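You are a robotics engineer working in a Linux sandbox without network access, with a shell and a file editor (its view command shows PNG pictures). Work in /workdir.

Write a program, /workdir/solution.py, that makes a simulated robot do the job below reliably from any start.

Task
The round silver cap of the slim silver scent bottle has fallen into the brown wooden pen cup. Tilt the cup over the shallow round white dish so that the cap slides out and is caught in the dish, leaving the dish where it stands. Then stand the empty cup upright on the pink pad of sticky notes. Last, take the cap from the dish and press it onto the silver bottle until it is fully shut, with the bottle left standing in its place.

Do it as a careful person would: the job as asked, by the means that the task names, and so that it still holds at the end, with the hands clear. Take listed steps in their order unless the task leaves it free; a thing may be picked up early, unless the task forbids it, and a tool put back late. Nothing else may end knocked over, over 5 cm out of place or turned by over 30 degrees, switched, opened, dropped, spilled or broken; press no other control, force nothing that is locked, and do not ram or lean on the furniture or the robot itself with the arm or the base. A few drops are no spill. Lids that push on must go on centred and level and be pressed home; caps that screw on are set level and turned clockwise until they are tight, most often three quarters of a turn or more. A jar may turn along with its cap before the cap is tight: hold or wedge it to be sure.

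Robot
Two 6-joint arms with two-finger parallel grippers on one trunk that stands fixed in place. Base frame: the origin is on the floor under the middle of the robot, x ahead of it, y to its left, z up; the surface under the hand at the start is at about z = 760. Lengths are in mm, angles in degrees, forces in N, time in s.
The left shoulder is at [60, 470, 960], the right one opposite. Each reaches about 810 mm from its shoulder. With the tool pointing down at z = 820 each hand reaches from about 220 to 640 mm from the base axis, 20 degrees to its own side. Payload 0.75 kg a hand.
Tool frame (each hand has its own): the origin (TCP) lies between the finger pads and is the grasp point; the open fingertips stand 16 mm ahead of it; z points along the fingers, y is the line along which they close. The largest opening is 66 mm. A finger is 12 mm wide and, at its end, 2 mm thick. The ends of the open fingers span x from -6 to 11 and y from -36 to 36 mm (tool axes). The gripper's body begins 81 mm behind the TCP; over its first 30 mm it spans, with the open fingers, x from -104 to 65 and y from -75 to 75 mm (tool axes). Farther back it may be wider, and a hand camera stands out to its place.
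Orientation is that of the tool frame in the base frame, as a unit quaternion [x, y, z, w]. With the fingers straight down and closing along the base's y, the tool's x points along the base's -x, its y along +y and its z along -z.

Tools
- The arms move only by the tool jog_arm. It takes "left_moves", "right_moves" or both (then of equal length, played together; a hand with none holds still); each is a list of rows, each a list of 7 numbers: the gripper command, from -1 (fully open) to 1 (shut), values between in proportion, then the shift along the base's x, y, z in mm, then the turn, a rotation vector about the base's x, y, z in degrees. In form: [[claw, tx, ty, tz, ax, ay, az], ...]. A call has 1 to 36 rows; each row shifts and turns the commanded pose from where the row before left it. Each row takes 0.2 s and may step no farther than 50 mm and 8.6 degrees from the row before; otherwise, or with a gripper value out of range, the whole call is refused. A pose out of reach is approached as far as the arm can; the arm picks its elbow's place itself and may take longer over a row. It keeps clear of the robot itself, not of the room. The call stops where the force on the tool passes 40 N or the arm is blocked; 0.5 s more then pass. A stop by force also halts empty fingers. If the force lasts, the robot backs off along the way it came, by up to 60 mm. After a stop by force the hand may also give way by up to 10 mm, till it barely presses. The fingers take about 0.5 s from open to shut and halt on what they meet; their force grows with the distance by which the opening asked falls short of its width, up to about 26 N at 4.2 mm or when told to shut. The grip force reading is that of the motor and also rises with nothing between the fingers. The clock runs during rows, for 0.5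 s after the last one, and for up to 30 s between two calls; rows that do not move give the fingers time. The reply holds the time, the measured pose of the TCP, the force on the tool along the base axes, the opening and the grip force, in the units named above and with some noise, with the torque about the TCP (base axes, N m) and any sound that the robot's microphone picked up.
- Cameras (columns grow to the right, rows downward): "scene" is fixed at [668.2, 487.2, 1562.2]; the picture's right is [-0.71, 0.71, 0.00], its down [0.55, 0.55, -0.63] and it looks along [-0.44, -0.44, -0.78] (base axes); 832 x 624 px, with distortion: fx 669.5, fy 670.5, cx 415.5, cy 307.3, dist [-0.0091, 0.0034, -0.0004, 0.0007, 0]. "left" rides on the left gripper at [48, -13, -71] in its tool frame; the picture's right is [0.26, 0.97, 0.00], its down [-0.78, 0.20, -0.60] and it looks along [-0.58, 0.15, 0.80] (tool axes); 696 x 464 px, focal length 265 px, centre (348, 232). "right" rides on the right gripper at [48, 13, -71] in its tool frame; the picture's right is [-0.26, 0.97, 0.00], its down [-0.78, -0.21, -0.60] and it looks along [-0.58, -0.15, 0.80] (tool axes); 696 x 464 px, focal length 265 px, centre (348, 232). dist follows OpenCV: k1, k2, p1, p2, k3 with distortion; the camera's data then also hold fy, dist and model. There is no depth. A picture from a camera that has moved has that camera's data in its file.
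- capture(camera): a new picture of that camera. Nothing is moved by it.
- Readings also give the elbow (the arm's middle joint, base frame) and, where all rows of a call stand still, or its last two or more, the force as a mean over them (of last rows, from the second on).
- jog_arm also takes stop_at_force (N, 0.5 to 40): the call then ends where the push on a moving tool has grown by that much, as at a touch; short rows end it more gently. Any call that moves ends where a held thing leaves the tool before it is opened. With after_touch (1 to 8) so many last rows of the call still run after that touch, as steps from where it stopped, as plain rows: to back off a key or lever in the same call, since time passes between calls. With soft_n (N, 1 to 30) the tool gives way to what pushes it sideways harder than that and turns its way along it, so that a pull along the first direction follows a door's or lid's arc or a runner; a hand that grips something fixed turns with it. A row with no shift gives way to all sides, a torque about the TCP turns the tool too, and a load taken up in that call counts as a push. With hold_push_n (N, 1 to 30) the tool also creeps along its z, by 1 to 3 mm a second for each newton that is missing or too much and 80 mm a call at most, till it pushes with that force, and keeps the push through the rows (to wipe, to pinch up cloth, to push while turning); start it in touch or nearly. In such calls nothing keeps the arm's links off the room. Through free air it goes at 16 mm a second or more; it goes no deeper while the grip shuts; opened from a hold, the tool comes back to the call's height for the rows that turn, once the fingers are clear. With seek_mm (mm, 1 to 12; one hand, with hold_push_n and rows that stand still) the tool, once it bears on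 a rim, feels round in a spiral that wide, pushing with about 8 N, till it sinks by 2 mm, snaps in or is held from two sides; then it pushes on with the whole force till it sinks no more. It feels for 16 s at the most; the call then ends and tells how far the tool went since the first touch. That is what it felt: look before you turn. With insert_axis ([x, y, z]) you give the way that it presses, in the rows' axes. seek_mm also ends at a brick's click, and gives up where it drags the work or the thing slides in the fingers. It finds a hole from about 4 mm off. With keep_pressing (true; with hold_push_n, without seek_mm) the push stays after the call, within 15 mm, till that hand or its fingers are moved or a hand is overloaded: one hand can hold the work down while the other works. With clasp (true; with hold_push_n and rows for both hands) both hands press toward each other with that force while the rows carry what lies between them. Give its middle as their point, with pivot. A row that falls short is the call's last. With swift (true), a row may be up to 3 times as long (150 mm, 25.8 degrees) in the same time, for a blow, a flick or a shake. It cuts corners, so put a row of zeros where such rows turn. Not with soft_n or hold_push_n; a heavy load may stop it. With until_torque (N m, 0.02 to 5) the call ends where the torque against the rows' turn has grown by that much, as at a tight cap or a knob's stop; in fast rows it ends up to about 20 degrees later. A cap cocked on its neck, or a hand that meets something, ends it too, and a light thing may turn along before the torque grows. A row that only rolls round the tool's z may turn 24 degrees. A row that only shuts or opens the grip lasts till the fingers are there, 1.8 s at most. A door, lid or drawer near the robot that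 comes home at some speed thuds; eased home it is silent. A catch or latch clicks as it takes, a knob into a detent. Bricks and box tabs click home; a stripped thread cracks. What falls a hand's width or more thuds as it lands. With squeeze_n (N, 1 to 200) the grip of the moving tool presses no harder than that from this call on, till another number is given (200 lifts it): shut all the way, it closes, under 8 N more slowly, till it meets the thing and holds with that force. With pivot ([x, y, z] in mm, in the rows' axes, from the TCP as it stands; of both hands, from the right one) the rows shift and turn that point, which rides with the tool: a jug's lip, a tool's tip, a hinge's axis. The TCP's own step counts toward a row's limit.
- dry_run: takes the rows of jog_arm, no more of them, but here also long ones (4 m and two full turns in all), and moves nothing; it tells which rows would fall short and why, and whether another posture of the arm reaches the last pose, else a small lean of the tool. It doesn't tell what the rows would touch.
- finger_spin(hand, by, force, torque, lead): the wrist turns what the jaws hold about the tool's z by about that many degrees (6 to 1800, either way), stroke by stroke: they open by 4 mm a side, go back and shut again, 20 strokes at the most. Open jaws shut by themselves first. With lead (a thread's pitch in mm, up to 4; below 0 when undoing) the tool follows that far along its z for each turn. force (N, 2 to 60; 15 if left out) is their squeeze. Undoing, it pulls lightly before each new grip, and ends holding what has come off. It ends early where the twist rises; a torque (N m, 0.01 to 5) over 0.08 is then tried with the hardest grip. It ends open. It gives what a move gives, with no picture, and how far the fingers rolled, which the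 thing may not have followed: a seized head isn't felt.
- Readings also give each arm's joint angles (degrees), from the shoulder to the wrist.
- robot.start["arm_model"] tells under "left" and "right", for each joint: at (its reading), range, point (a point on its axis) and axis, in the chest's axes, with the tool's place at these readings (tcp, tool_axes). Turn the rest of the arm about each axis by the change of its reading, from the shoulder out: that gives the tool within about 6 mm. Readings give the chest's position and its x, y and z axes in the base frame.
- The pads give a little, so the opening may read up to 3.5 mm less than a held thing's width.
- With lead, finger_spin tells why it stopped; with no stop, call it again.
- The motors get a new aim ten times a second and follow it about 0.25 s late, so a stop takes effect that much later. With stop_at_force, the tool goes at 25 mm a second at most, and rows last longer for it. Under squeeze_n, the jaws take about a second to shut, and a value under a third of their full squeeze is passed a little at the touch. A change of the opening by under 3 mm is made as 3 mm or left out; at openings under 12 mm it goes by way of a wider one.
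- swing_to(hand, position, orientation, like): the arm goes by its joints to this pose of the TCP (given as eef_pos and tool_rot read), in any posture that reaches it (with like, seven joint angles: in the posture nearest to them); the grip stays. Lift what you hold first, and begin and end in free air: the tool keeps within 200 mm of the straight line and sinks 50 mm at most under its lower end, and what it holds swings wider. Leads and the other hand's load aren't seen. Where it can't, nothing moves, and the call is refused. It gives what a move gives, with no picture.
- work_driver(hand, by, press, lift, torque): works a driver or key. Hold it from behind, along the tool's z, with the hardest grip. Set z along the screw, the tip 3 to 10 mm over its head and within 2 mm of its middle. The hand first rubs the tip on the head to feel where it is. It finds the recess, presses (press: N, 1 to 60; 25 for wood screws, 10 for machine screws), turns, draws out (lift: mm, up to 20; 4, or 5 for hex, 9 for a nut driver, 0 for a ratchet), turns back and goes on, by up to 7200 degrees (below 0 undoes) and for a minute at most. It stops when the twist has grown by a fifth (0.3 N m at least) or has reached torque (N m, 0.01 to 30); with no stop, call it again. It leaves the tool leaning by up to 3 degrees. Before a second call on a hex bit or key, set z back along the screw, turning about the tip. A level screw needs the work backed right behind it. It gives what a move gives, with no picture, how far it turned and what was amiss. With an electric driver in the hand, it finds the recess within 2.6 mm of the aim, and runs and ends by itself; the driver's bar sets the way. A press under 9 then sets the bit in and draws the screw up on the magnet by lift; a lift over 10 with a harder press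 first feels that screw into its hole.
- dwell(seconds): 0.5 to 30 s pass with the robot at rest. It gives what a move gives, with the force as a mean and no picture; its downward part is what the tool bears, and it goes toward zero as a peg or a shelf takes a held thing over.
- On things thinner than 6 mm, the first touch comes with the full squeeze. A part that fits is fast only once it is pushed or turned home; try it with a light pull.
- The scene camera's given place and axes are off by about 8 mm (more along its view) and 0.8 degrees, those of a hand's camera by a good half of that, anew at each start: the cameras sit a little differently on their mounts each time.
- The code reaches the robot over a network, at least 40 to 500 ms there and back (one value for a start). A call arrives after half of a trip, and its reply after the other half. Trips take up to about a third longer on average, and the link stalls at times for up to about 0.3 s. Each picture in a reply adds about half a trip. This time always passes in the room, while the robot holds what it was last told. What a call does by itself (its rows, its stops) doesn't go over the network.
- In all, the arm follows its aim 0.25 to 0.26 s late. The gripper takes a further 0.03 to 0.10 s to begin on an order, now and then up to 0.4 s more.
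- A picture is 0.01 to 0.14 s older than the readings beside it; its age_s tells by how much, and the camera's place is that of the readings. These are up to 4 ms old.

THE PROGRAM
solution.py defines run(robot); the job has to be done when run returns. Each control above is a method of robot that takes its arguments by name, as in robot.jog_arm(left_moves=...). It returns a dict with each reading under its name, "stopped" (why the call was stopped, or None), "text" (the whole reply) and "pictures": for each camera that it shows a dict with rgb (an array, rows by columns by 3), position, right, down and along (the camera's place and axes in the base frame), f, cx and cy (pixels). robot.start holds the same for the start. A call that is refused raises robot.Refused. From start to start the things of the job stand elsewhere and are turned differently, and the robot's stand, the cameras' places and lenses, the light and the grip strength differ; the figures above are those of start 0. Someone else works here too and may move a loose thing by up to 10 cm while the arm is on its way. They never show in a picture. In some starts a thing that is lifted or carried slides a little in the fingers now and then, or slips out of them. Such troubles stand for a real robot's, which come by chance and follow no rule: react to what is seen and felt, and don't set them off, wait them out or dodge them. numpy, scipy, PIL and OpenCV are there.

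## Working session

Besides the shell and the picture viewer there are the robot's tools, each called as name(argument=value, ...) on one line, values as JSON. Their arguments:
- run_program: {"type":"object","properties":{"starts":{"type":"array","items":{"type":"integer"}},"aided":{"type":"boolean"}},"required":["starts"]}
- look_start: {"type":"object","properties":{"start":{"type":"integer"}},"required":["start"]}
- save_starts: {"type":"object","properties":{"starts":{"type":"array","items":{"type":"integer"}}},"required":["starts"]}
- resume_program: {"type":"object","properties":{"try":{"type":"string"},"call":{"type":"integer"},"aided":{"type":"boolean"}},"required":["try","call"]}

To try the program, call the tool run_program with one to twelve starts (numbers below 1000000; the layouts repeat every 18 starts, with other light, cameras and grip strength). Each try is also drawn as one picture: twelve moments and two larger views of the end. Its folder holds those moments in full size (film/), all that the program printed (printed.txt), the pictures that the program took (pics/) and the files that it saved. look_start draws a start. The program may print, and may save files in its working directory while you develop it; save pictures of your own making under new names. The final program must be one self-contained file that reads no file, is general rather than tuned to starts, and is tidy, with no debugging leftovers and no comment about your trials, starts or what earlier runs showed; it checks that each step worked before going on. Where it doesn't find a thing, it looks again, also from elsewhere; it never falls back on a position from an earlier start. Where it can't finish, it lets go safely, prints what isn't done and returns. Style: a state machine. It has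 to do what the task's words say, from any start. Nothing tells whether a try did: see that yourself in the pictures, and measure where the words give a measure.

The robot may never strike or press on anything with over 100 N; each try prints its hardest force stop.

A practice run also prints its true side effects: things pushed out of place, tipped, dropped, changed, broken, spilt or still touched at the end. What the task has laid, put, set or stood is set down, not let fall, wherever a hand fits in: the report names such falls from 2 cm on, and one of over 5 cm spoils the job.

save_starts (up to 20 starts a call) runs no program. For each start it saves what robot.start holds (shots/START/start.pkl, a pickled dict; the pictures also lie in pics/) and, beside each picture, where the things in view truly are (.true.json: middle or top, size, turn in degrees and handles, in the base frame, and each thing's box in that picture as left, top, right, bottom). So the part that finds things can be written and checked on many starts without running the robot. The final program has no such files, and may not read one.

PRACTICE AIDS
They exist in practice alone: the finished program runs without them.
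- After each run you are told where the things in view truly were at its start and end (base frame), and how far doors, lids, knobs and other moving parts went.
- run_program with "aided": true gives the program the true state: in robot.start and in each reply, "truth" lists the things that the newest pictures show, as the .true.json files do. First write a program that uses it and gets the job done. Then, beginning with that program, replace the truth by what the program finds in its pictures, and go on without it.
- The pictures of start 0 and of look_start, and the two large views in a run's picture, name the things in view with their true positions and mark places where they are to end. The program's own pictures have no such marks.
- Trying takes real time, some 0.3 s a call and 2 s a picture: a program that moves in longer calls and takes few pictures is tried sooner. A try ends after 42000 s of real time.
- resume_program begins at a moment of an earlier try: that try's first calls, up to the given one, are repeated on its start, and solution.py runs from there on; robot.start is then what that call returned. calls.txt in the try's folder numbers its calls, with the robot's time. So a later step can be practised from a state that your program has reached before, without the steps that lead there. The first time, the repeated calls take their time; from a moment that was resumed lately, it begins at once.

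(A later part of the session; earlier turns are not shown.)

```bash
cd /workdir; sed -n 1000,1460p tmp/final.py
```

```text
                    move.foot, move.heading, move.lean, move.merit = foot, heading, lean, move.merit - cost
                    moves.append(move)
        if moves:
            return best_of(moves)
    return None


def free_spots(room, near):
    """Places on the table where the cup can stand well clear of the other things, the nearest first."""
    spots = [np.r_[near[:2], TABLE], *block((340, 500), (-200, 280), (TABLE, TABLE), 40)]
    free = [spot for spot in spots
            if all(shape.distance(carry(into, spot + UP * 5)) > 55 for shape, into in room.things.items())]
    return [pose(spot) for spot in sorted(free, key=lambda spot: size(spot - near))]


def tipped(load, heading, pitch, side, tilt):
    """The tool's axes at which the held cup leans by tilt, rolled over to the given side.
    As long as its mouth is up, the cup is kept from leaning its weight back towards the palm."""
    axis = load.frame[:3, 2]
    balanced = math.degrees(math.asin(-axis[2] * math.cos(math.radians(tilt))))
    lowest = min(max(pitch, balanced), 178 - tilt - math.degrees(math.asin(-axis[2])))
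    down = math.radians(lowest)
    cosine = (math.cos(math.radians(tilt)) + axis[2] * math.sin(down)) / (math.hypot(*axis[:2]) * math.cos(down))
    return aim(heading, lowest, side * math.degrees(math.acos(np.clip(cosine, -1, 1))) - heading_of(-axis))


def cup_pour(arm, room, load, dish):
    """A roll of the cup through POURING_TILTS, with its lip low over the dish and aimed at its middle."""
    mouth = carry(load.frame, UP * CUP.height)
    moves = []
    radial = arm.radial(dish[:3, 3])
    for heading, pitch, side in itertools.product(radial + np.arange(-60, 61, 15), (0, 11, 22), (1, -1)):
        frames, heights = [], []
        for tilt in POURING_TILTS:
            axes = tipped(load, heading, pitch, side, tilt)
            axis = axes @ load.frame[:3, 2]
            lip = axes @ mouth + unit(axis * axis[2] - UP) * 25
            height = np.interp(tilt, [50, 90, 110], [150, 65, 42])
            frame = pose(dish[:3, 3] - unit(axis * [1, 1, 0]) * 28 + UP * height - lip, axes)
            points = carry(frame, np.vstack([arm.body, load.points]))
            for _ in range(3):
                rise = max(0.0, 12 - min(room.gaps(points, [BOTTLE]).values()))
                frame, points, height = shifted(frame, UP * rise), points + UP * rise, height + rise
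            frames.append(frame)
            heights.append(height)
        move = feasible(arm, room, frames, 56, load, least=-1.0)
        if move:
            move.merit -= 0.3 * heights[-5] + heights[-2]
            moves.append(move)
    return best_of(moves)


def overlook(arm, room, place, earlier=(), rolls=(0, -130, 130)):
    """A pose from which the hand's camera looks steeply down on a place, past the fingers,
    and if possible not along one of the earlier lines of sight."""
    moves = []
    for swing, pitch, roll, distance in itertools.product((0, -25, 25), (85, 72, 58, 45), rolls, (70, 110)):
        axes = aim(arm.radial(place) + swing, pitch, roll)
        move = feasible(arm, room, [pose(place + UP * 20 - axes @ [-15, 0, distance], axes)], 66, least=15)
        if move and move.berth > 25:
            move.sight = axes @ [-63, -13 * arm.sign, 71 + distance]
            move.merit -= (0.4 * abs(angle_between(move.sight, -UP) - 32) + 0.2 * distance + 0.03 * abs(roll)
                           + sum(max(0.0, 30 - angle_between(move.sight, sight)) for sight in earlier))
            moves.append(move)
    return best_of(moves)


def lookout(arm, room, place):
    """A pose, higher than any of the things, from which the hand's camera sees the table round a place."""
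    radial = arm.radial(place)
    frames = (pose(place + about_z(radial) @ [-back, 0, 200], aim(radial, 80)) for back in (170, 220, 270))
    return next(filter(None, (feasible(arm, room, [frame], 66, least=5) for frame in frames)), None)


def cap_hold(heading, pitch, roll, depth=7.0):
    """The tool's pose in the frame of the cap that it holds."""
    axes = aim(heading, pitch, roll)
    return pose(UP * 24 - axes @ [3, 0, depth], axes)


def cap_purchase(load):
    """How far inside the edges of the fingers' pads the held cap's widest part lies."""
    x, _, z = carry(load.frame, np.outer(np.linspace(22, 31, 7), UP)).T
    depth = 16 - z
    return float(np.min([depth, x + 2 + 0.36 * depth, 7.7 - x + 0.2 * depth], 0).max())


def cap_approach(grasp):
    return [shifted(grasp, -grasp[:3, 2] * back) for back in (60, 35, 18, 8, 0)]


def cap_grasps(arm, room, cap, pitch, roll, least=-0.5):
    """Grasps from which the upright cap would be held at this pitch and roll of the tool."""
    for heading in range(0, 360, 10):
        if (cap @ cap_hold(heading, pitch, roll))[2, 2] > -0.55:
            continue
        for opening, depth, cost in ((42, 6, 0), (36, 6, 2), (35, 8, 5), (35, 11, 9)):
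            grasp = cap @ cap_hold(heading, pitch, roll, depth)
            move = feasible(arm, room, cap_approach(grasp), opening, least=least)
            if move:
                move.opening = opening
                move.merit -= cost + 12 * abs(grasp[2, 1])
                yield move
                break


def on_bottle(load, bottle, heading, height, lean=0.0):
    """The tool's pose, of the given heading, at which the held cap's foot is at a height over the bottle's neck
    and the cap leans away from the hand. A leaning cap comes down aslant, so that its rim hooks over the neck."""
    axes = leaning(load, bottle, heading, lean)
    ahead, left, _ = about_z(heading).T
    foot = carry(bottle, UP * (NECK + height)) + (ahead + 0.25 * left) * SLANT * height * lean / HOOKING_LEAN
    return pose(foot - axes @ load.frame[:3, 3], axes)


def cap_descent(arm, load, bottle, heading):
    """Poses from beside the bottle, where the camera sees it past the cap, to over its nozzle."""
    over = on_bottle(load, bottle, heading, 24, HOOKING_LEAN)
    beside = pose(carry(bottle, UP * 110) - over[:3, :3] @ [15, 42 * arm.sign, 85], over[:3, :3])
    nearer = shifted(over, (beside - over)[:3, 3] * [0.45, 0.45, 0])
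    return [beside, nearer, over]


def cap_hooking(load, bottle, heading):
    """Poses from the leaning cap over the neck to the level cap on it."""
    return [on_bottle(load, bottle, heading, -8, lean) for lean in (HOOKING_LEAN, 8, 0)]


def cap_fitting(arm, room, load, bottle, shunned=()):
    """How to hook the held cap over the bottle's neck, level it and draw the hand away;
    if possible not from one of the shunned headings."""
    if load.frame[0, 2] > -0.35 or load.frame[2, 2] > 0.25 or cap_purchase(load) < 1:
        return None
    moves = []
    for heading in arm.radial(bottle[:3, 3]) + np.arange(0, 360, 12):
        frames = cap_descent(arm, load, bottle, heading) + cap_hooking(load, bottle, heading)
        move = feasible(arm, room, frames, 40, touching=[BOTTLE], least=3)
        away = move and arm.trace(cap_approach(move.end)[::-1], move.path[-1], 4)
        if away and room.clearance(arm, away, touching=[BOTTLE]) > 0:
            move.heading = heading
            move.merit -= sum(max(0.0, 15 - 0.6 * abs(wrap(heading - each))) for each in shunned)
            moves.append(move)
    return best_of(moves)


def cap_holds(arm, room, bottle):
    """The pitches at which an arm could hold the cap and put it on the bottle, with their merits."""
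    fittings = {pitch: cap_fitting(arm, room, Load(CAP, inverse(cap_hold(0, pitch, 0))), bottle) for pitch in CAP_HOLDS}
    return {pitch: fitting.merit - CAP_HOLDS[pitch] for pitch, fitting in fittings.items() if fitting}


def cap_plan(arm, room, cap, holds):
    """The best grasp of the cap in one of the holds."""
    plans = []
    for pitch, merit in holds.items():
        grasp = best_of(cap_grasps(arm, room, cap, pitch, 0))
        if grasp:
            grasp.merit += merit
            plans.append(grasp)
    return best_of(plans)


def in_dish(axes, dish):
    return resting(pose(dish[:3, 3] - axes @ CAP.middle, axes), dish)


def laid(load, dish, axes, axis):
    """The tool's pose, turned as little from axes as need be, at which the held cap
    points along an axis and touches the middle of the dish."""
    axes = align(axes @ load.frame[:3, 2], axis) @ axes
    return in_dish(axes @ load.frame[:3, :3], dish) @ inverse(load.frame)


def handiness(arms, room, dish, bottle):
    """For each of CAP_RESTS, how well a cap that rests so in the middle of the dish
    can be got to the bottle, if need be by way of other rests. A rest near a handy one is a step on the way."""
    caps = [in_dish(align(UP, axis), dish) for axis in CAP_RESTS]
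    holds = {arm: cap_holds(arm, room, bottle) for arm in arms}
    plans = [best_of(cap_plan(arm, room, cap, holds[arm]) for arm in arms) for cap in caps]
    merits = np.array([plan.merit if plan else -150.0 for plan in plans])
    links = [np.array([any(cap_grasps(arm, room, cap, *hold, 0.5)) for cap in caps])
             for arm in arms for hold in TURNING_HOLDS]
    for link in links * 3:
        merits[link] = np.maximum(merits[link], merits.max(where=link, initial=-150) - 50)
    apart = np.array([[angle_between(one, other) for one in CAP_RESTS[:-1]] for other in CAP_RESTS[:-1]])
    lying = np.maximum(merits[:-1], (merits[:-1] - 70 - 0.5 * apart).max(1))
    return np.r_[(np.roll(lying, 1) + 2 * lying + np.roll(lying, -1)) / 4, merits[-1] - 8]


def laying_ways(load, rest):
    """The tool's axes from which the held cap comes to rest along a given axis, each with its cost."""
    if rest[2] > 0.5:
        yield from ((about_z(heading) @ align(load.frame[:3, 2], UP), 0) for heading in range(0, 360, 15))
        return
    for dip, roll in itertools.product((0, 15, 30, -15, -30), (0, 20, -20)):
        axis = aim(heading_of(rest), dip)[:, 2]
        axes = align(load.frame[:3, 2], axis)
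        steepest = align(np.cross(axis, axes[:, 2]), np.cross(axis, -UP)) @ axes
        yield turn(axis * roll) @ steepest, 0.3 * abs(dip) + 0.25 * abs(roll)


def cap_laying(arm, room, load, dish, handy):
    """How to put the held cap down in the dish so that it rests as handily as it can."""
    best = None
    for rest in np.argsort(-handy):
        for axes, cost in laying_ways(load, CAP_RESTS[rest]):
            if best and best.merit > handy[rest] - cost + 25:
                continue
            down = in_dish(axes @ load.frame[:3, :3], dish) @ inverse(load.frame)
            move = feasible(arm, room, [shifted(down, UP * rise) for rise in (45, 20, 1)], 36, least=-0.5)
            if move and arm.trace(cap_approach(down)[::-1], move.path[-1], 4):
                move.rest, move.axis = rest, axes @ load.frame[:3, 2]
                move.merit += handy[rest] - cost
                best = best_of([best, move])
    return best


def cap_turning(arm, room, cap, dish, handy):
    """The best grasp of a cap that lies awkwardly, from which it can be put down better."""
    plans = []
    for hold in TURNING_HOLDS:
        grasps = (best_of(cap_grasps(arm, room, cap, *hold, least)) for least in (-0.5, -3, -6))
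        grasp = next(filter(None, grasps), None)
        laying = grasp and cap_laying(arm, room, Load(CAP, inverse(grasp.end) @ cap), dish, handy)
        if laying:
            grasp.merit += laying.merit + 8 * min(0.0, grasp.spare)
            plans.append(grasp)
    return best_of(plans)


def watch_post(arm, room, bottle, across):
    """A pose from which the free hand's camera sees the bottle, looking across the given heading."""
    moves = []
    for swing, pitch, distance in itertools.product(range(-45, 46, 15), (40, 48, 56), (165, 195, 235)):
        axes = aim(arm.radial(bottle[:3, 3]) + swing, pitch)
        sight = axes @ unit(np.array([-0.5, -0.15 * arm.sign, 0.85]))
        frame = pose(carry(bottle, UP * NECK) - sight * distance - axes @ [48, 13 * arm.sign, -71], axes)
        apart = abs(wrap(heading_of(sight) - across))
        move = 50 < apart < 135 and feasible(arm, room, [frame], 66, least=5)
        if move:
            move.merit -= 0.2 * distance + 0.2 * abs(apart - 95) + 0.5 * pitch
            moves.append(move)
    return best_of(moves)


def over_cap(bottle, axes, height):
    """The tool's pose at which the lowest part of the shut fingertips is at a height over the middle of the cap."""
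    tip = Fingers.middle + np.clip(-20 * bottle[:3, 2] @ axes, -1, 1) * [3, 1.5, 0]
    return pose(carry(bottle, UP * (CAPPED.height + height)) - axes @ tip, axes)


def cap_press(arm, room, bottle):
    """How to come down on the cap with the shut fingertips, as steeply as the arm can."""
    moves = []
    for pitch in (86, 78, 70, 62, 54):
        axes = aim(arm.radial(bottle[:3, 3]), pitch)
        frames = [over_cap(bottle, axes, height) for height in (40, 20, 0, -30)]
        move = feasible(arm, room, frames, 0, touching=[CAPPED], least=3)
        if move:
            move.merit += 0.3 * pitch
            moves.append(move)
    return best_of(moves)


# ---------------------------------------------------------------- finding things

GOOD_FIT = {CUP: 0.6, DISH: 0.62, PAD: 0.5, BOTTLE: 0.5, CAP: 0.5, CAPPED: 0.42}
NAMES = {CUP: "cup", DISH: "dish", PAD: "pad", BOTTLE: "bottle", CAP: "cap", CAPPED: "bottle"}
CAP_GLITTER = 0.66


class Sighting:
    """A pose fitted to a picture, how well it fits, and how much of the outline was in sight."""

    def __init__(self, view, shape, frame):
        self.frame = frame
        self.fit, self.share = view.agreement(shape, frame)
        self.merit = self.fit * math.sqrt(self.share)


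def standing(frame):
    """The same place and turn, upright on the table."""
    axes = align(frame[:3, 2], UP) @ frame[:3, :3]
    return pose((*frame[:2, 3], TABLE), axes)


def settled(cup):
    """How the cup comes to rest on the table: on its foot, or on its side."""
    if cup[2, 2] > 0.5:
        return standing(cup)
    return pose((*cup[:2, 3], TABLE + 24), aim(heading_of(cup[:3, 2]), LYING_LEAN - 90, 30))


def colour_fits(view, shape, frame):
    """Whether the thing has its own colour, judged against the table round about."""
    inner = view.region(carry(frame, shape.middle + (shape.hull - shape.middle) * 0.75)) * view.free
    if not inner.any():
        return False
    red, green, blue = (np.median(view.image[inner > 0], 0) + 2) / view.white
    if shape is CUP:
        return red > 1.3 * green and green < 0.55
    if shape is PAD:
        return red > 1.14 * green and blue > 1.05 * green and green > 0.2
    return 0.88 < red / green < 1.2 and 0.88 < blue / green < 1.05 and green > (0.55 if shape is DISH else 0.3)


def turns_of(shape, step=15):
    return [about_z(angle) for angle in range(0, 360 // shape.sides, step)] if isinstance(shape, Prism) else [np.eye(3)]


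def search(view, shape, near=None, middle_height=None, turns=None):
    """Sightings of a thing anywhere on the near part of the table, or round a place; best first."""
    level = TABLE + (middle_height or shape.middle[2])
    spacing = 56 if view.fixed else 36
    rows, columns = view.free.shape
    seeds = []
    for pixel in itertools.product(range(spacing // 2, columns, spacing), range(spacing // 2, rows, spacing)):
        place = view.at_height(np.array(pixel), level)
        margin = spacing * min(size(place - view.eye), 1200 if view.fixed else 400) / view.focal[0]
        if on_work_area(place, margin) and (near is None or size(place[:2] - near[:2]) < 140 + margin):
            seeds += [pose(place - axes @ shape.middle, axes) for axes in turns or turns_of(shape)]
    found = []
    for seed in sweep(view, shape, seeds, spacing // 2 + 3, 200, 1.0):
        middle = carry(seed, shape.middle)
        seed = shifted(seed, view.at_height(view.pixels(middle), level) - middle)
        known = any(size(seed[:2, 3] - sighting.frame[:2, 3]) < 12 for sighting in found)
        if not known and on_work_area(seed[:3, 3]) and colour_fits(view, shape, seed):
            prior = Prior(seed, [12, 12, 3], 0.7) if view.fixed and not turns else Prior(seed, [15, 15, 8], 2.5)
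            found.append(Sighting(view, shape, refine([view], shape, seed, prior, (4, 3, 2, 1.5))))
            if len(found) == 12:
                break
    return sorted(found, key=lambda sighting: -sighting.merit)


def on_work_area(place, margin=0.0):
    return 215 - margin < place[0] < 740 + margin and -400 - margin < place[1] < 700 + margin


def seeds_near(view, shape, prior, place, lean=0.0):
    """The expected pose, and the likeliest others within twice place mm of it, some of them leaning."""
    middle = prior.centre(shape, prior.frame)
    distance = size(middle - view.eye)
    reach = int(np.clip(2 * place * view.focal[0] / distance, 6, 90))
    depths = np.linspace(-1.5 * place, 1.5 * place, 1 + 2 * int(1.5 * place / (0.03 * distance) + 0.5))
    seeds = [shifted(prior.frame, unit(middle - view.eye) * (depth - depths.mean())) for depth in depths]
    if shape is CUP:
        seeds += [seed @ pose(axes=about_z(angle)) for seed in seeds for angle in (-15, 15)]
    elif lean and shape in (BOTTLE, CAPPED):
        seeds += [turned(seed, turn(about_z(way)[:, 0] * lean), prior.centre(shape, seed))
                  for seed in seeds for way in range(0, 360, 60)]
    return [prior.frame, *sweep(view, shape, seeds, reach, 4)]


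def track(view, shape, guess, place, tilt, pivot=None, kind=Sighting):
    """The best sighting near a guess that may be off by about place mm and tilt degrees."""
    if place > 8:
        priors = [Prior(shifted(guess, shift), 6, tilt, pivot) for shift in block((-75, 75), (-75, 75), (-15, 15), 15)
                  if size(shift * [1, 1, 1.3]) <= 2.2 * place]
        found = [kind(view, shape, refine([view], shape, seed, Prior(seed, 6, tilt, pivot)))
                 for prior in priors for seed in seeds_near(view, shape, prior, 6, 2 * tilt)]
        best = max(found, key=lambda each: each.merit - 0.002 * size((each.frame - guess)[:3, 3] * [1, 1, 2]))
        return max(best, track(view, shape, best.frame, 4, 2, pivot, kind), key=lambda each: each.merit)
    prior = Prior(guess, place, tilt, pivot)
    found = [kind(view, shape, refine([view], shape, seed, prior)) for seed in seeds_near(view, shape, prior, place)]
    return max(found, key=lambda each: each.merit - 0.01 * size(prior.misfit(shape, each.frame)) ** 2)


def could_be_held(shape, frame):
    """Whether a pose in the tool's frame lies between the fingertips, and clear of the palm and the camera."""
    points = carry(inverse(frame), [(3, 0, 8), (0, 0, -72), (48, 0, -71)])
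    pinch, palm, camera = shape.distance(points)
    highest = 80 if frame[2, 2] < 0 else 57
    return pinch < 4 and points[0, 2] < highest and min(palm, camera) > 0 and abs(carry(frame, UP * 25)[1]) < 7


def cup_cover(view, frame):
    """The brown that the cup's silhouette takes in, less what is not brown; near 1 at best."""
    return float((view.wood * view.region(carry(frame, CUP.hull), 4)).sum())


class HeldSighting(Sighting):
    """A sighting between the fingers. The cup's colour counts as well as its edges;
    for the cap, the length of the edges that are in sight counts."""

    def __init__(self, view, shape, frame):
        super().__init__(view, shape, frame)
        if shape is CUP:
            cover = cup_cover(view, frame)
            self.merit, self.sure = self.fit * self.share ** 0.1 + 2 * cover, self.fit > 0.5 and self.fit + cover > 1.35
        else:
            in_sight = self.share * len(view.outline(shape, frame)[0])
            self.merit, self.sure = self.fit * math.sqrt(in_sight / 200), self.fit > 0.4


def best_hold(view, shape, tool, seeds):
    """The best sighting between the fingers that the seeds lead to, or None."""
    for _ in range(2):
        found = [HeldSighting(view, shape, refine([view], shape, seed, Prior(seed, 4, 4))) for seed in seeds]
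        found = [each for each in found if each.share > 0.15 and could_be_held(shape, inverse(tool) @ each.frame)]
        found.sort(key=lambda each: 0.02 * abs(carry(inverse(tool) @ each.frame, UP * 25)[1]) - each.merit)
        seeds = [each.frame for each in found[:4]]
    return found[0] if found else None


def slid_seeds(view, tool, shape, guesses):
    """The likeliest poses of a held thing that has slid and turned a little."""
    pinch = carry(tool, [3, 0, 6])
    seeds = [shifted(turned(guess, turn(tool[:3, 1] * angle), pinch), unit(pinch - view.eye) * depth)
             for guess in guesses for angle in range(-42, 43, 7) for depth in range(-12, 13, 4)]
    return [seed for seed in sweep(view, shape, seeds, 55, 200) if could_be_held(shape, inverse(tool) @ seed)][:30]


def swung_cup_seeds(view, tool):
    """The likeliest of all the poses that the cup can have between the fingers."""
    holds = [inverse(pose(np.array([offset, 0, height]) - aim(0, pitch) @ [3, 0, 6], aim(0, pitch)))
             for pitch in range(-60, 150, 5) for height in range(8, 80, 6) for offset in range(-20, 21, 5)]
    seeds = sorted((tool @ hold for hold in holds if could_be_held(CUP, hold)), key=lambda seed: -cup_cover(view, seed))
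    return [refine([view], CUP, seed, Prior(seed, 4, 4), (24, 16, 12, 8)) for seed in seeds[:30]]


def follow_load(arm, view):
    """Measures anew how the held thing sits in the fingers, between which it may have slid and turned."""
    shape, tool, guess = arm.load.shape, arm.tool, arm.held
    if arm.opening < shape.radius:
        raise Setback(f"the {NAMES[shape]} has slipped out of the fingers")
    seen, others = HeldSighting(view, shape, track(view, shape, guess, 2, 3).frame), []
    if seen.fit < arm.load.fit - 0.06:
        guesses = [guess]
        if shape is CAP and seen.fit < GOOD_FIT[CAP]:
            guesses.append(turned(guess, turn(tool[:3, 1] * 180), carry(guess, CAP.middle)))
        others.append(best_hold(view, shape, tool, slid_seeds(view, tool, shape, guesses)))
    if shape is CUP:
        whole = view.with_nothing_hidden()
        others.append(best_hold(whole, CUP, tool, swung_cup_seeds(whole, tool)))
    other = best_of(others)
    if other and other.merit > seen.merit + 0.03:
        seen = other
    if seen.sure and could_be_held(shape, inverse(tool) @ seen.frame):
        arm.load = Load(shape, inverse(tool) @ seen.frame, seen.fit)
    elif shape is CUP:
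        raise Setback("the cup is not made out in the fingers")


def resting(frame, dish):
    """The cap raised or lowered until it touches the dish, or the table that the dish stands on."""
    points = carry(inverse(dish) @ frame, CAP.hull)
    radii = np.hypot(points[:, 0], points[:, 1])
    return shifted(frame, UP * (np.where(radii < DISH.radius, DISH.surface(radii), 0) - points[:, 2]).max())


def at_rest(frame, dish):
    """The nearest pose in which the cap stays put: on its side with both ends borne,
    or on one end, leaning inwards if it stands on the dish's slope."""
    middle, axis = carry(frame, CAP.middle), frame[:3, 2]
    inward = (dish[:3, 3] - middle) * [1, 1, 0]
    if abs(axis[2]) > 0.8:
        most = np.interp(size(inward), [8, 18, DISH.radius, DISH.radius + 1], [0, 0.4, 0.4, 0])
        rest = axis[2] * (UP + unit(inward) * np.clip(axis @ unit(inward) / axis[2], 0, most))
    else:
        level = unit(axis * [1, 1, 0])
        radii = np.array([size(level * end - inward) for end in (-17, 17)])
```

```bash
cd /workdir; sed -n 1460,1930p tmp/final.py
```

```text
        radii = np.array([size(level * end - inward) for end in (-17, 17)])
        foot, top = np.where(radii < DISH.radius, DISH.surface(radii + 2), 0)
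        rest = level * 34 + UP * (top - foot)
    return resting(turned(frame, align(axis, rest), middle), dish)


def reversed_cap(frame):
    return turned(frame, turn(frame[:3, 0] * 180), carry(frame, CAP.middle))


def glitter_spot(view, dish, near, within):
    """The place round near where most of a cap-sized patch glitters, and that share of the patch."""
    level = dish[2, 3] + 21
    steps = np.arange(-within, within + 1, 2.0)
    places = np.array([(near[0] + x, near[1] + y, level) for x in steps for y in steps if math.hypot(x, y) <= within])
    places = places[view.depths(places) > 40]
    places = places[view.shows(view.pixels(places))]
    if not len(places):
        return near, 0.0
    scale = view.focal[0] / view.depths(places).mean()
    columns, rows = view.pixels(places).round().astype(int).T
    core, wide = (cv2.GaussianBlur(view.glitter * view.free, (0, 0), width * scale)[rows, columns] for width in (5, 10))
    best = np.argmax(core + wide)
    return places[best], float(core[best])


def cap_cover(view, frame):
    """The glitter that the cap's silhouette takes in, less the smooth ground; near 1 at best.
    Its flat foot does not glitter, and is not expected to."""
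    rings = carry(frame, CAP.hull).reshape(len(CAP.profile), -1, 3)
    inside = np.max([view.region(np.vstack(pair)) for pair in zip(rings, rings[1:])], 0) * view.free > 0
    gains = 2 * view.glitter[inside] - 1
    if carry(inverse(frame), view.eye)[2] < 0:
        gains = np.where(view.region(rings[0])[inside], np.maximum(gains, 0.4), gains)
    return float(gains.sum() * (view.depths(rings[3]).mean() / view.focal[0]) ** 2 / 760)


class GlitteringSighting(Sighting):
    """A sighting of the cap against smooth ground, where the glitter counts as well as the edges."""

    def __init__(self, view, shape, frame):
        super().__init__(view, shape, frame)
        self.merit += cap_cover(view, frame)


def search_cap(view, dish, spot):
    """The best sighting of the cap at a spot, among the ways in which it can rest there."""
    reach = int(9 * view.focal[0] / view.depths(spot))

    def lowered(frame, depth=0.0):
        middle, rest = carry(frame, CAP.middle), at_rest(frame, dish)
        place = view.at_height(view.pixels(middle), carry(rest, CAP.middle)[2] + depth)
        return pose(place - rest[:3, :3] @ CAP.middle, rest[:3, :3])

    def fitted(seed):
        seen = GlitteringSighting(view, CAP, refine([view], CAP, seed, Prior(seed, [6, 6, 3], 7)))
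        unrest = angle_between(seen.frame[:3, 2], at_rest(seen.frame, dish)[:3, 2])
        seen.merit -= 0.015 * max(0.0, unrest - 10) + 0.07 * (abs(seen.frame[2, 2]) > 0.8)
        return seen

    lies = [aim(heading, 0) for heading in range(0, 360, 10)]
    lies += [aim(heading_of(dish[:3, 3] - spot), pitch) for pitch in (-90, -73, 90, 107)]
    seeds = [lowered(pose(spot - axes @ CAP.middle, axes), depth) for axes in lies for depth in (-4, 0, 4)]
    seeds = sorted(sweep(view, CAP, seeds, reach, 200, 1.2),
                   key=lambda seed: -view.agreement(CAP, seed)[0] - cap_cover(view, seed))[:20]
    seeds += [lowered(reversed_cap(seed)) for seed in seeds[:8]]
    found = sorted(map(fitted, seeds), key=lambda each: -each.merit)
    return best_of(found + [fitted(lowered(each.frame, depth)) for each in found[:3] for depth in (-5, 0, 5)])


# ---------------------------------------------------------------- what stands where

class Layout:
    """The places of the things that are not in a hand. The scene camera sees them all with much
    the same error, which is learnt whenever a hand camera measures one of them from close by."""
    CUP_LYING = [aim(heading, LYING_LEAN - 90, roll) for heading in range(0, 360, 15) for roll in (0, 30)]
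    CUP_LEANING = [aim(heading, 12 - 90, roll) for heading in range(0, 360, 45) for roll in (0, 20, 40)]

    def __init__(self, rig):
        self.rig = rig
        self.places, self.doubted, self.misses = {}, set(), collections.Counter()
        self.error, self.farthest = np.zeros(3), 400.0

    def __getitem__(self, shape):
        if shape not in self.places:
            raise Setback(f"the {NAMES[shape]} has not been found")
        return self.places[shape]

    def room(self, balls=(), but=None):
        """The room as it is, but for the things that are given another pose, or None for gone."""
        self.farthest = max([self.farthest, *(frame[0, 3] for frame in self.places.values())])
        things = {shape: frame for shape, frame in (self.places | (but or {})).items() if frame is not None}
        return Room(things, self.farthest + 90, balls)

    def room_for(self, arm):
        other = self.rig.other(arm)
        return self.room(other.balls(other.joints))

    def correct(self, shift):
        self.error += shift
        self.places = {each: shifted(place, shift) for each, place in self.places.items()}

    def measured(self, shape, frame):
        """Takes in a close measurement of a thing that has not moved."""
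        self.correct((frame[:3, 3] - self.places[shape][:3, 3]) * [1, 1, 0])

    def miss(self, shape, trouble="is not where it was"):
        """Notes that a thing's place is in doubt, and gives the setback to raise."""
        self.doubted.add(shape)
        self.misses[shape] += 1
        return Setback(f"the {NAMES[shape]} {trouble}")

    def scene(self):
        """A picture of the scene camera with the arms, and what they hold, masked out."""
        view = View(self.rig.picture("scene"))
        view.camera = shifted(view.camera, self.error)
        for arm in self.rig.arms:
            for part in arm.parts():
                view.hide(part, 8)
        return view

    def find(self, views, shape, near=None):
        """Looks for a thing and notes its place. Gives whether it was found. A poorer fit will do
        if it is about where the thing was before; a cup that is not upright has to fit all the better."""
        def best(*how):
            return best_of(sighting for view in views for sighting in search(view, shape, near, *how))

        seen = best()
        merit = seen.merit if seen else 0.0
        if shape is CUP and merit < 0.75:
            upset = best_of([best(29.0, self.CUP_LYING), best(57.0, self.CUP_LEANING)])
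            if upset and upset.merit > max(0.72, merit + 0.3) and upset.frame[0, 3] < self.farthest + 130:
                self.places[CUP] = upset.frame
                return True
        again = bool(seen) and near is not None and size(seen.frame[:2, 3] - near[:2]) < 50
        if merit < GOOD_FIT[shape] - 0.12 * again:
            return False
        self.places[shape] = standing(seen.frame)
        return True

    def find_by_hand(self, view, shape):
        """Like find, but the place is reckoned from a known thing in the same view, so that it has the common error."""
        if not self.find([view], shape):
            return False
        found = self.places[shape]
        for other, place in sorted(self.places.items(), key=lambda item: size((item[1] - found)[:3, 3]))[1:]:
            known = track(view, other, place, 19, 2)
            if known.merit > GOOD_FIT[other]:
                apart = track(view, shape, found, 15, 2).frame - known.frame
                self.places[shape] = shifted(found, (place + apart - found)[:3, 3] * [1, 1, 0])
                break
        return True

    def recheck(self, view):
        """Follows things that were moved, and gives them."""
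        moved = []
        for shape, before in list(self.places.items()):
            if view.agreement(shape, before)[1] < 0.5:
                continue
            seen = track(view, shape, before, 5, 0.7)
            across_sight = np.cross((seen.frame - before)[:3, 3], unit(before[:3, 3] - view.eye))
            if seen.fit > GOOD_FIT[shape] - 0.1 and size(across_sight) < 13:
                continue
            if self.find([view], shape, before[:3, 3]) and size(self.places[shape][:2, 3] - before[:2, 3]) > 10:
                moved.append(shape)
        return moved

    def strays(self, views, earlier):
        """Places that glitter in one of the views and did not in the earlier view
        of the same camera, away from the known things; likeliest first."""
        spots = np.array([block((x, x), (-400, 700), (TABLE + 13,) * 2, 4) for x in range(215, 740, 4)])
        gain = np.zeros(spots.shape[:2], np.float32)
        for view, before in zip(views, earlier):
            for shape, frame in self.places.items():
                view.hide(carry(frame, shape.hull), 3 if view.fixed else 14)
            new = view.glitter_at(spots, 0) - cv2.dilate(before.glitter_at(spots, 1), np.ones((3, 3), np.uint8))
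            gain = np.maximum(gain, cv2.GaussianBlur(np.maximum(new, 0), (0, 0), 1.7))
        places = []
        while len(places) < 3:
            _, height, _, spot = cv2.minMaxLoc(gain)
            if height < 0.3:
                break
            cv2.circle(gain, spot, 12, 0.0, -1)
            places.append(spots[spot[::-1]])
        return places


# ---------------------------------------------------------------- the cap over the bottle

class Gauge:
    """Keeps track of the bottle as the hand that holds the cap has to aim at it. That hand's camera
    measures well across its line of sight; the other hand's camera, once posted, supplies the depth.
    By slack, a close look may fit less well than LEAST_FIT; lost tells that the last look has failed."""
    LEAST_FIT, CLOSE = 0.42, 8

    def __init__(self, holder, bottle, heading, slack):
        self.holder, self.bottle, self.heading, self.slack = holder, bottle, heading, slack
        self.watcher = self.watched = None
        self.lost = False

    @property
    def foot(self):
        """Where the cap's foot is from the top of the bottle's neck."""
        return self.holder.held[:3, 3] - carry(self.bottle, UP * NECK)

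    @property
    def on_neck(self):
        return self.foot[2] < -5.5 and size(self.foot[:2]) < 7

    def target(self, height, lean=HOOKING_LEAN):
        return on_bottle(self.holder.load, self.bottle, self.heading, height, lean)

    def within_reach(self):
        arm = self.holder
        return bool(arm.trace([self.target(28), *cap_hooking(arm.load, self.bottle, self.heading)], arm.joints, -4))

    def post(self, watcher):
        seen = track(watcher.look(), BOTTLE, standing(self.bottle), 19, 3.5)
        if seen.fit > self.LEAST_FIT:
            self.watcher, self.watched = watcher, seen.frame

    def jump(self, bottle):
        return size(carry(bottle - self.bottle, UP * NECK))

    def sight(self, view, doubt):
        """The bottle in the holder's picture. From close by, its outline changes so much
        with its place that the places round about are tried one by one."""
        if doubt > self.CLOSE:
            return track(view, BOTTLE, self.bottle, doubt, 1 + doubt / 12, pivot=UP * NECK)
        found = [track(view, BOTTLE, shifted(self.bottle, shift * (2 + doubt)), 2, 3, pivot=UP * NECK)
                 for shift in block((-1, 1), (-1, 1), (-0.5, 0.5), 1)]
        return max(found, key=lambda each: each.fit * (each.share > 0.15) - 0.015 * self.jump(each.frame))

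    def measure(self, doubt):
        """Measures the cap and the bottle in one picture, so that the camera's error drops out.
        Gives whether the bottle was seen, and about where it was expected."""
        view, before, close = self.holder.look(), self.bottle, doubt <= self.CLOSE
        follow_load(self.holder, view)
        view.hide(carry(self.holder.held, CAP.hull), 2)
        seen = self.sight(view, doubt)
        least_fit = self.LEAST_FIT - self.slack * close + 0.1 * (doubt > 20)
        self.lost = seen.fit < least_fit or seen.share < (0.15 if close else 0.35)
        if self.lost:
            return False
        self.bottle = seen.frame
        if self.watcher:
            self.cross_check(unit((self.bottle[:3, 3] - view.eye) * [1, 1, 0]))
        self.lost = self.jump(before) > 5 + 2.4 * doubt
        return not self.lost

    def across(self):
        """The motion that takes what the holder sees to what the watcher sees."""
        rotation = align(self.bottle[:3, 2], self.watched[:3, 2])
        return pose(carry(self.watched, UP * NECK), rotation) @ pose(-carry(self.bottle, UP * NECK))

    def cross_check(self, depth):
        view = self.watcher.look()
        fingers = [carry(self.across() @ self.holder.tool, wedge) for wedge in Fingers(self.holder.opening).wedges]
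        view.hide(min(fingers, key=lambda wedge: view.depths(wedge[0])), 2)
        expected, sideways = self.across() @ self.holder.held, unit(np.cross(self.watched[:3, 3] - view.eye, UP))
        caps = [track(view, CAP, shifted(expected, sideways * shift), 2.5, 2, pivot=np.zeros(3))
                for shift in (0, -8, 8, -16, 16)]
        cap = max(caps, key=lambda each: each.merit + 0.06 * (each is caps[0]))
        view.hide(carry(cap.frame, CAP.hull), 2)
        bottle = track(view, BOTTLE, self.watched, 2, 1, pivot=UP * NECK)
        if cap.fit > 0.3 and bottle.fit > self.LEAST_FIT:
            self.watched = bottle.frame
            error = ((self.across() @ self.holder.held) - cap.frame)[:3, 3] @ sideways / (depth @ sideways)
            most = 25 if cap.fit > 0.4 else 4
            self.bottle = shifted(self.bottle, depth * np.clip(error, -most, most))


# ---------------------------------------------------------------- the job

PARKED = np.array([0.0, -52.0, 133.0, 0.0, 82.0, 0.0])
POURED = "tilting the cap out of the cup into the dish"
STOOD = "standing the cup on the pad"
SHUT = "pressing the cap home on the bottle"


class Job:
    """The state machine. Each state is a method that checks its own result and gives the next state.
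    A state that raises Setback is followed by recover, which goes on from what is not yet done.
    failures counts each arm's setbacks since something was last picked up."""
    MOST_SETBACKS, MOST_VISITS = 14, 12
    AIM_SHIFTS = ((0, 0), (1.3, 0), (-1.3, 0), (0, 0), (0.5, 1.2), (0.5, -1.2), (2.8, 0), (-2.8, 0))
    PRESS_SHIFTS = ((0, 0), (0, -3), (0, 3), (-3, 0), (3, 0))

    def __init__(self, robot):
        self.rig = Rig(robot)
        self.layout = Layout(self.rig)
        self.arm = self.rig.arms[0]
        self.done, self.cap_is_out = set(), False
        self.plan = self.gauge = self.cap = self.cup_home = self.first_views = self.handy = None
        self.aim_shifts, self.press_shifts = itertools.cycle(self.AIM_SHIFTS), itertools.cycle(self.PRESS_SHIFTS)
        self.unparked_views, self.sights, self.blind_headings, self.rests_tried = [], [], [], np.zeros(len(CAP_RESTS))
        self.visits, self.failures = collections.Counter(), collections.Counter()

    def run(self):
        state = self.begin
        while state:
            name = state.__name__
            self.visits[name] += 1
            try:
                if self.visits[name] > (self.MOST_SETBACKS if name in ("recover", "survey") else self.MOST_VISITS):
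                    print(f"Giving up: {name} has been tried too often.")
                    break
                state = state()
            except (Setback, np.linalg.LinAlgError, cv2.error) as setback:
                print(f"Setback in {name}: {setback}.")
                self.failures[self.arm] += 1
                state = self.recover
        self.let_go()
        for step in (POURED, STOOD, SHUT):
            print("Done:" if step in self.done else "Not done:", step)

    # -- moving about

    def room(self):
        return self.layout.room_for(self.arm)

    def travel(self, arm, goal):
        steepest = 180 if self.cap_is_out or self.failures[self.arm] > 4 else 75
        path = route(arm, self.layout.room_for(arm), arm.joints, goal, max(arm.opening, 20), arm.load, steepest)
        if path is None:
            raise Setback(f"the {arm.name} arm has no free way")
        arm.run(path)

    def park(self, arm):
        if np.abs(arm.joints - PARKED).max() > 7:
            self.travel(arm, PARKED)

    def set_off(self, plan, otherwise="there is no way to do it"):
        """Takes up a plan and goes to where it begins, with the other arm out of the way."""
        if not plan:
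            raise Setback(otherwise)
        self.plan, self.arm = plan, self.arm if self.arm.load else plan.arm
        self.park(self.rig.other(plan.arm))
        self.travel(plan.arm, plan.path[0])

    def either_arm(self, planner, room=None):
        """The better of the two arms' plans. The arm that is out already is favoured, unless it keeps failing."""
        def merit(plan):
            return plan.merit + 4 * (plan.arm is self.arm) - 25 * max(0, self.failures[plan.arm] - 1)

        plans = [planner(arm, room or self.layout.room()) for arm in self.rig.arms]
        return max(filter(None, plans), key=merit, default=None)

    def hand_views(self):
        return [arm.look() for arm in self.rig.arms]

    def anything_moved(self):
        return bool(self.layout.recheck(self.layout.scene()))

    def take_hold(self, shape, held):
        arm = self.arm
        arm.grip(0)
        if not 1.2 * shape.radius < arm.opening < 2.4 * shape.radius:
            raise Setback(f"the fingers missed the {NAMES[shape]}")
        arm.load = Load(shape, held)
        self.failures.clear()
        self.layout.places.pop(shape, None)

    def pick_up(self, shape, held, lift):
        arm = self.arm
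        self.take_hold(shape, held)
        arm.move(shifted(arm.tool, UP * lift), 8)
        follow_load(arm, arm.look())

    def set_down(self, support, place, target, opening):
        """Lowers the load until it touches, and lets go of it.
        target gives the tool's pose for a place of the support."""
        arm, best = self.arm, 0.0
        for rise, doubt in ((22, 17), (10, 10), (-4, 3)):
            view = arm.look()
            follow_load(arm, view)
            if support:
                view.hide(carry(arm.tool, arm.load.points), 4)
                seen = track(view, support, place, doubt, 2)
                telling = seen.share > 0.5 or seen.share > 0.15 and seen.fit > best + 0.2
                if seen.fit > GOOD_FIT[support] - 0.12 * (support is DISH) and telling:
                    place, best = seen.frame, seen.fit
                elif not best and seen.share > 0.3:
                    raise self.layout.miss(support)
            if rise > 0:
                arm.move(shifted(target(place), UP * rise), 5, within=2)
            else:
                arm.lower(shifted(target(place), UP * rise))
        thing, arm.load = arm.held, None
        arm.grip(opening)
        return thing, place

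    # -- looking round

    def begin(self):
        self.unparked_views = [self.layout.scene()]
        for arm in self.rig.arms:
            arm.calibrate()
            arm.run(blend(arm.joints, PARKED, 4))
            if arm.mount_fit < 1.15:
                arm.calibrate()
        return self.survey

    def survey(self):
        """Looks for the things that are unknown or in doubt: in the scene, and then with a free hand.
        A parked arm may hide a thing, so the scene from before the arms were parked counts the first time too.
        A thing that keeps being missed where the scene shows it is left to the hand now and then."""
        layout = self.layout
        view = layout.scene()
        views, self.unparked_views = [view, *self.unparked_views], []
        self.first_views, self.handy = self.first_views or [view, *self.hand_views()], None
        layout.recheck(view)
        wanted = [CUP, DISH, PAD, CAPPED if CAPPED in layout.places else BOTTLE]
        missing = [shape for shape in wanted if (shape not in layout.places or shape in layout.doubted)
                   and not (self.arm.load and self.arm.load.shape is shape)
                   and (shape in layout.doubted and layout.misses[shape] % 3 == 0 or not layout.find(views, shape))]
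        layout.doubted.clear()
        if CUP in missing and not self.arm.load and self.cup_stuck_in_hand():
            missing.remove(CUP)
        places = [layout[shape][:3, 3] for shape in missing if shape in layout.places]
        for place in [*places, *block((470, 470), (-80, 360), (TABLE, TABLE), 220)]:
            look = missing and self.either_arm(lambda arm, room: not arm.load and lookout(arm, room, place))
            if look:
                self.set_off(look)
                view = look.arm.look()
                missing = [shape for shape in missing if not layout.find_by_hand(view, shape)]
        return self.next_step()

    def cup_stuck_in_hand(self):
        """Takes hold of the cup again if it has stuck between open fingers, and gives whether it has."""
        for arm in self.rig.arms:
            view = arm.look().with_nothing_hidden()
            seen = best_hold(view, CUP, arm.tool, swung_cup_seeds(view, arm.tool))
            if seen and seen.sure:
                self.arm = arm
                self.take_hold(CUP, inverse(arm.tool) @ seen.frame)
                return True
        return False

    def next_step(self):
        """The state that is due. A cup that has swung its mouth round to the palm,
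        or keeps causing setbacks, is first put down and taken anew."""
        load, places = self.arm.load, self.layout.places
        if CUP in places and PAD in places:
            if places[CUP][2, 2] < 0.9 or size((places[CUP] - places[PAD])[:2, 3]) > 25:
                self.done.discard(STOOD)
        if load and load.shape is CUP:
            if self.failures[self.arm] > 3:
                return self.lower_load
            if load.frame[0, 2] > -0.45 or self.failures[self.arm] == 3:
                return self.put_cup_down
            return self.reach_pad if self.cap_is_out else self.reach_dish
        if load:
            return self.reach_bottle if STOOD in self.done else self.lay_cap
        if not self.cap_is_out or STOOD not in self.done:
            return self.reach_cup
        if SHUT in self.done:
            return self.finish
        return self.reach_top if CAPPED in places else self.find_cap

    # -- the cup

    def cup_plan(self, cup):
        """The best grasp of the cup. An arm that can both pour and stand it is preferred;
        else the arms share the work."""
        layout = self.layout
        rest = layout.room(but={CUP: None})

        def planner(arm, room):
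            grasp = best_of(cup_grasps(arm, room, cup))
            if not grasp:
```

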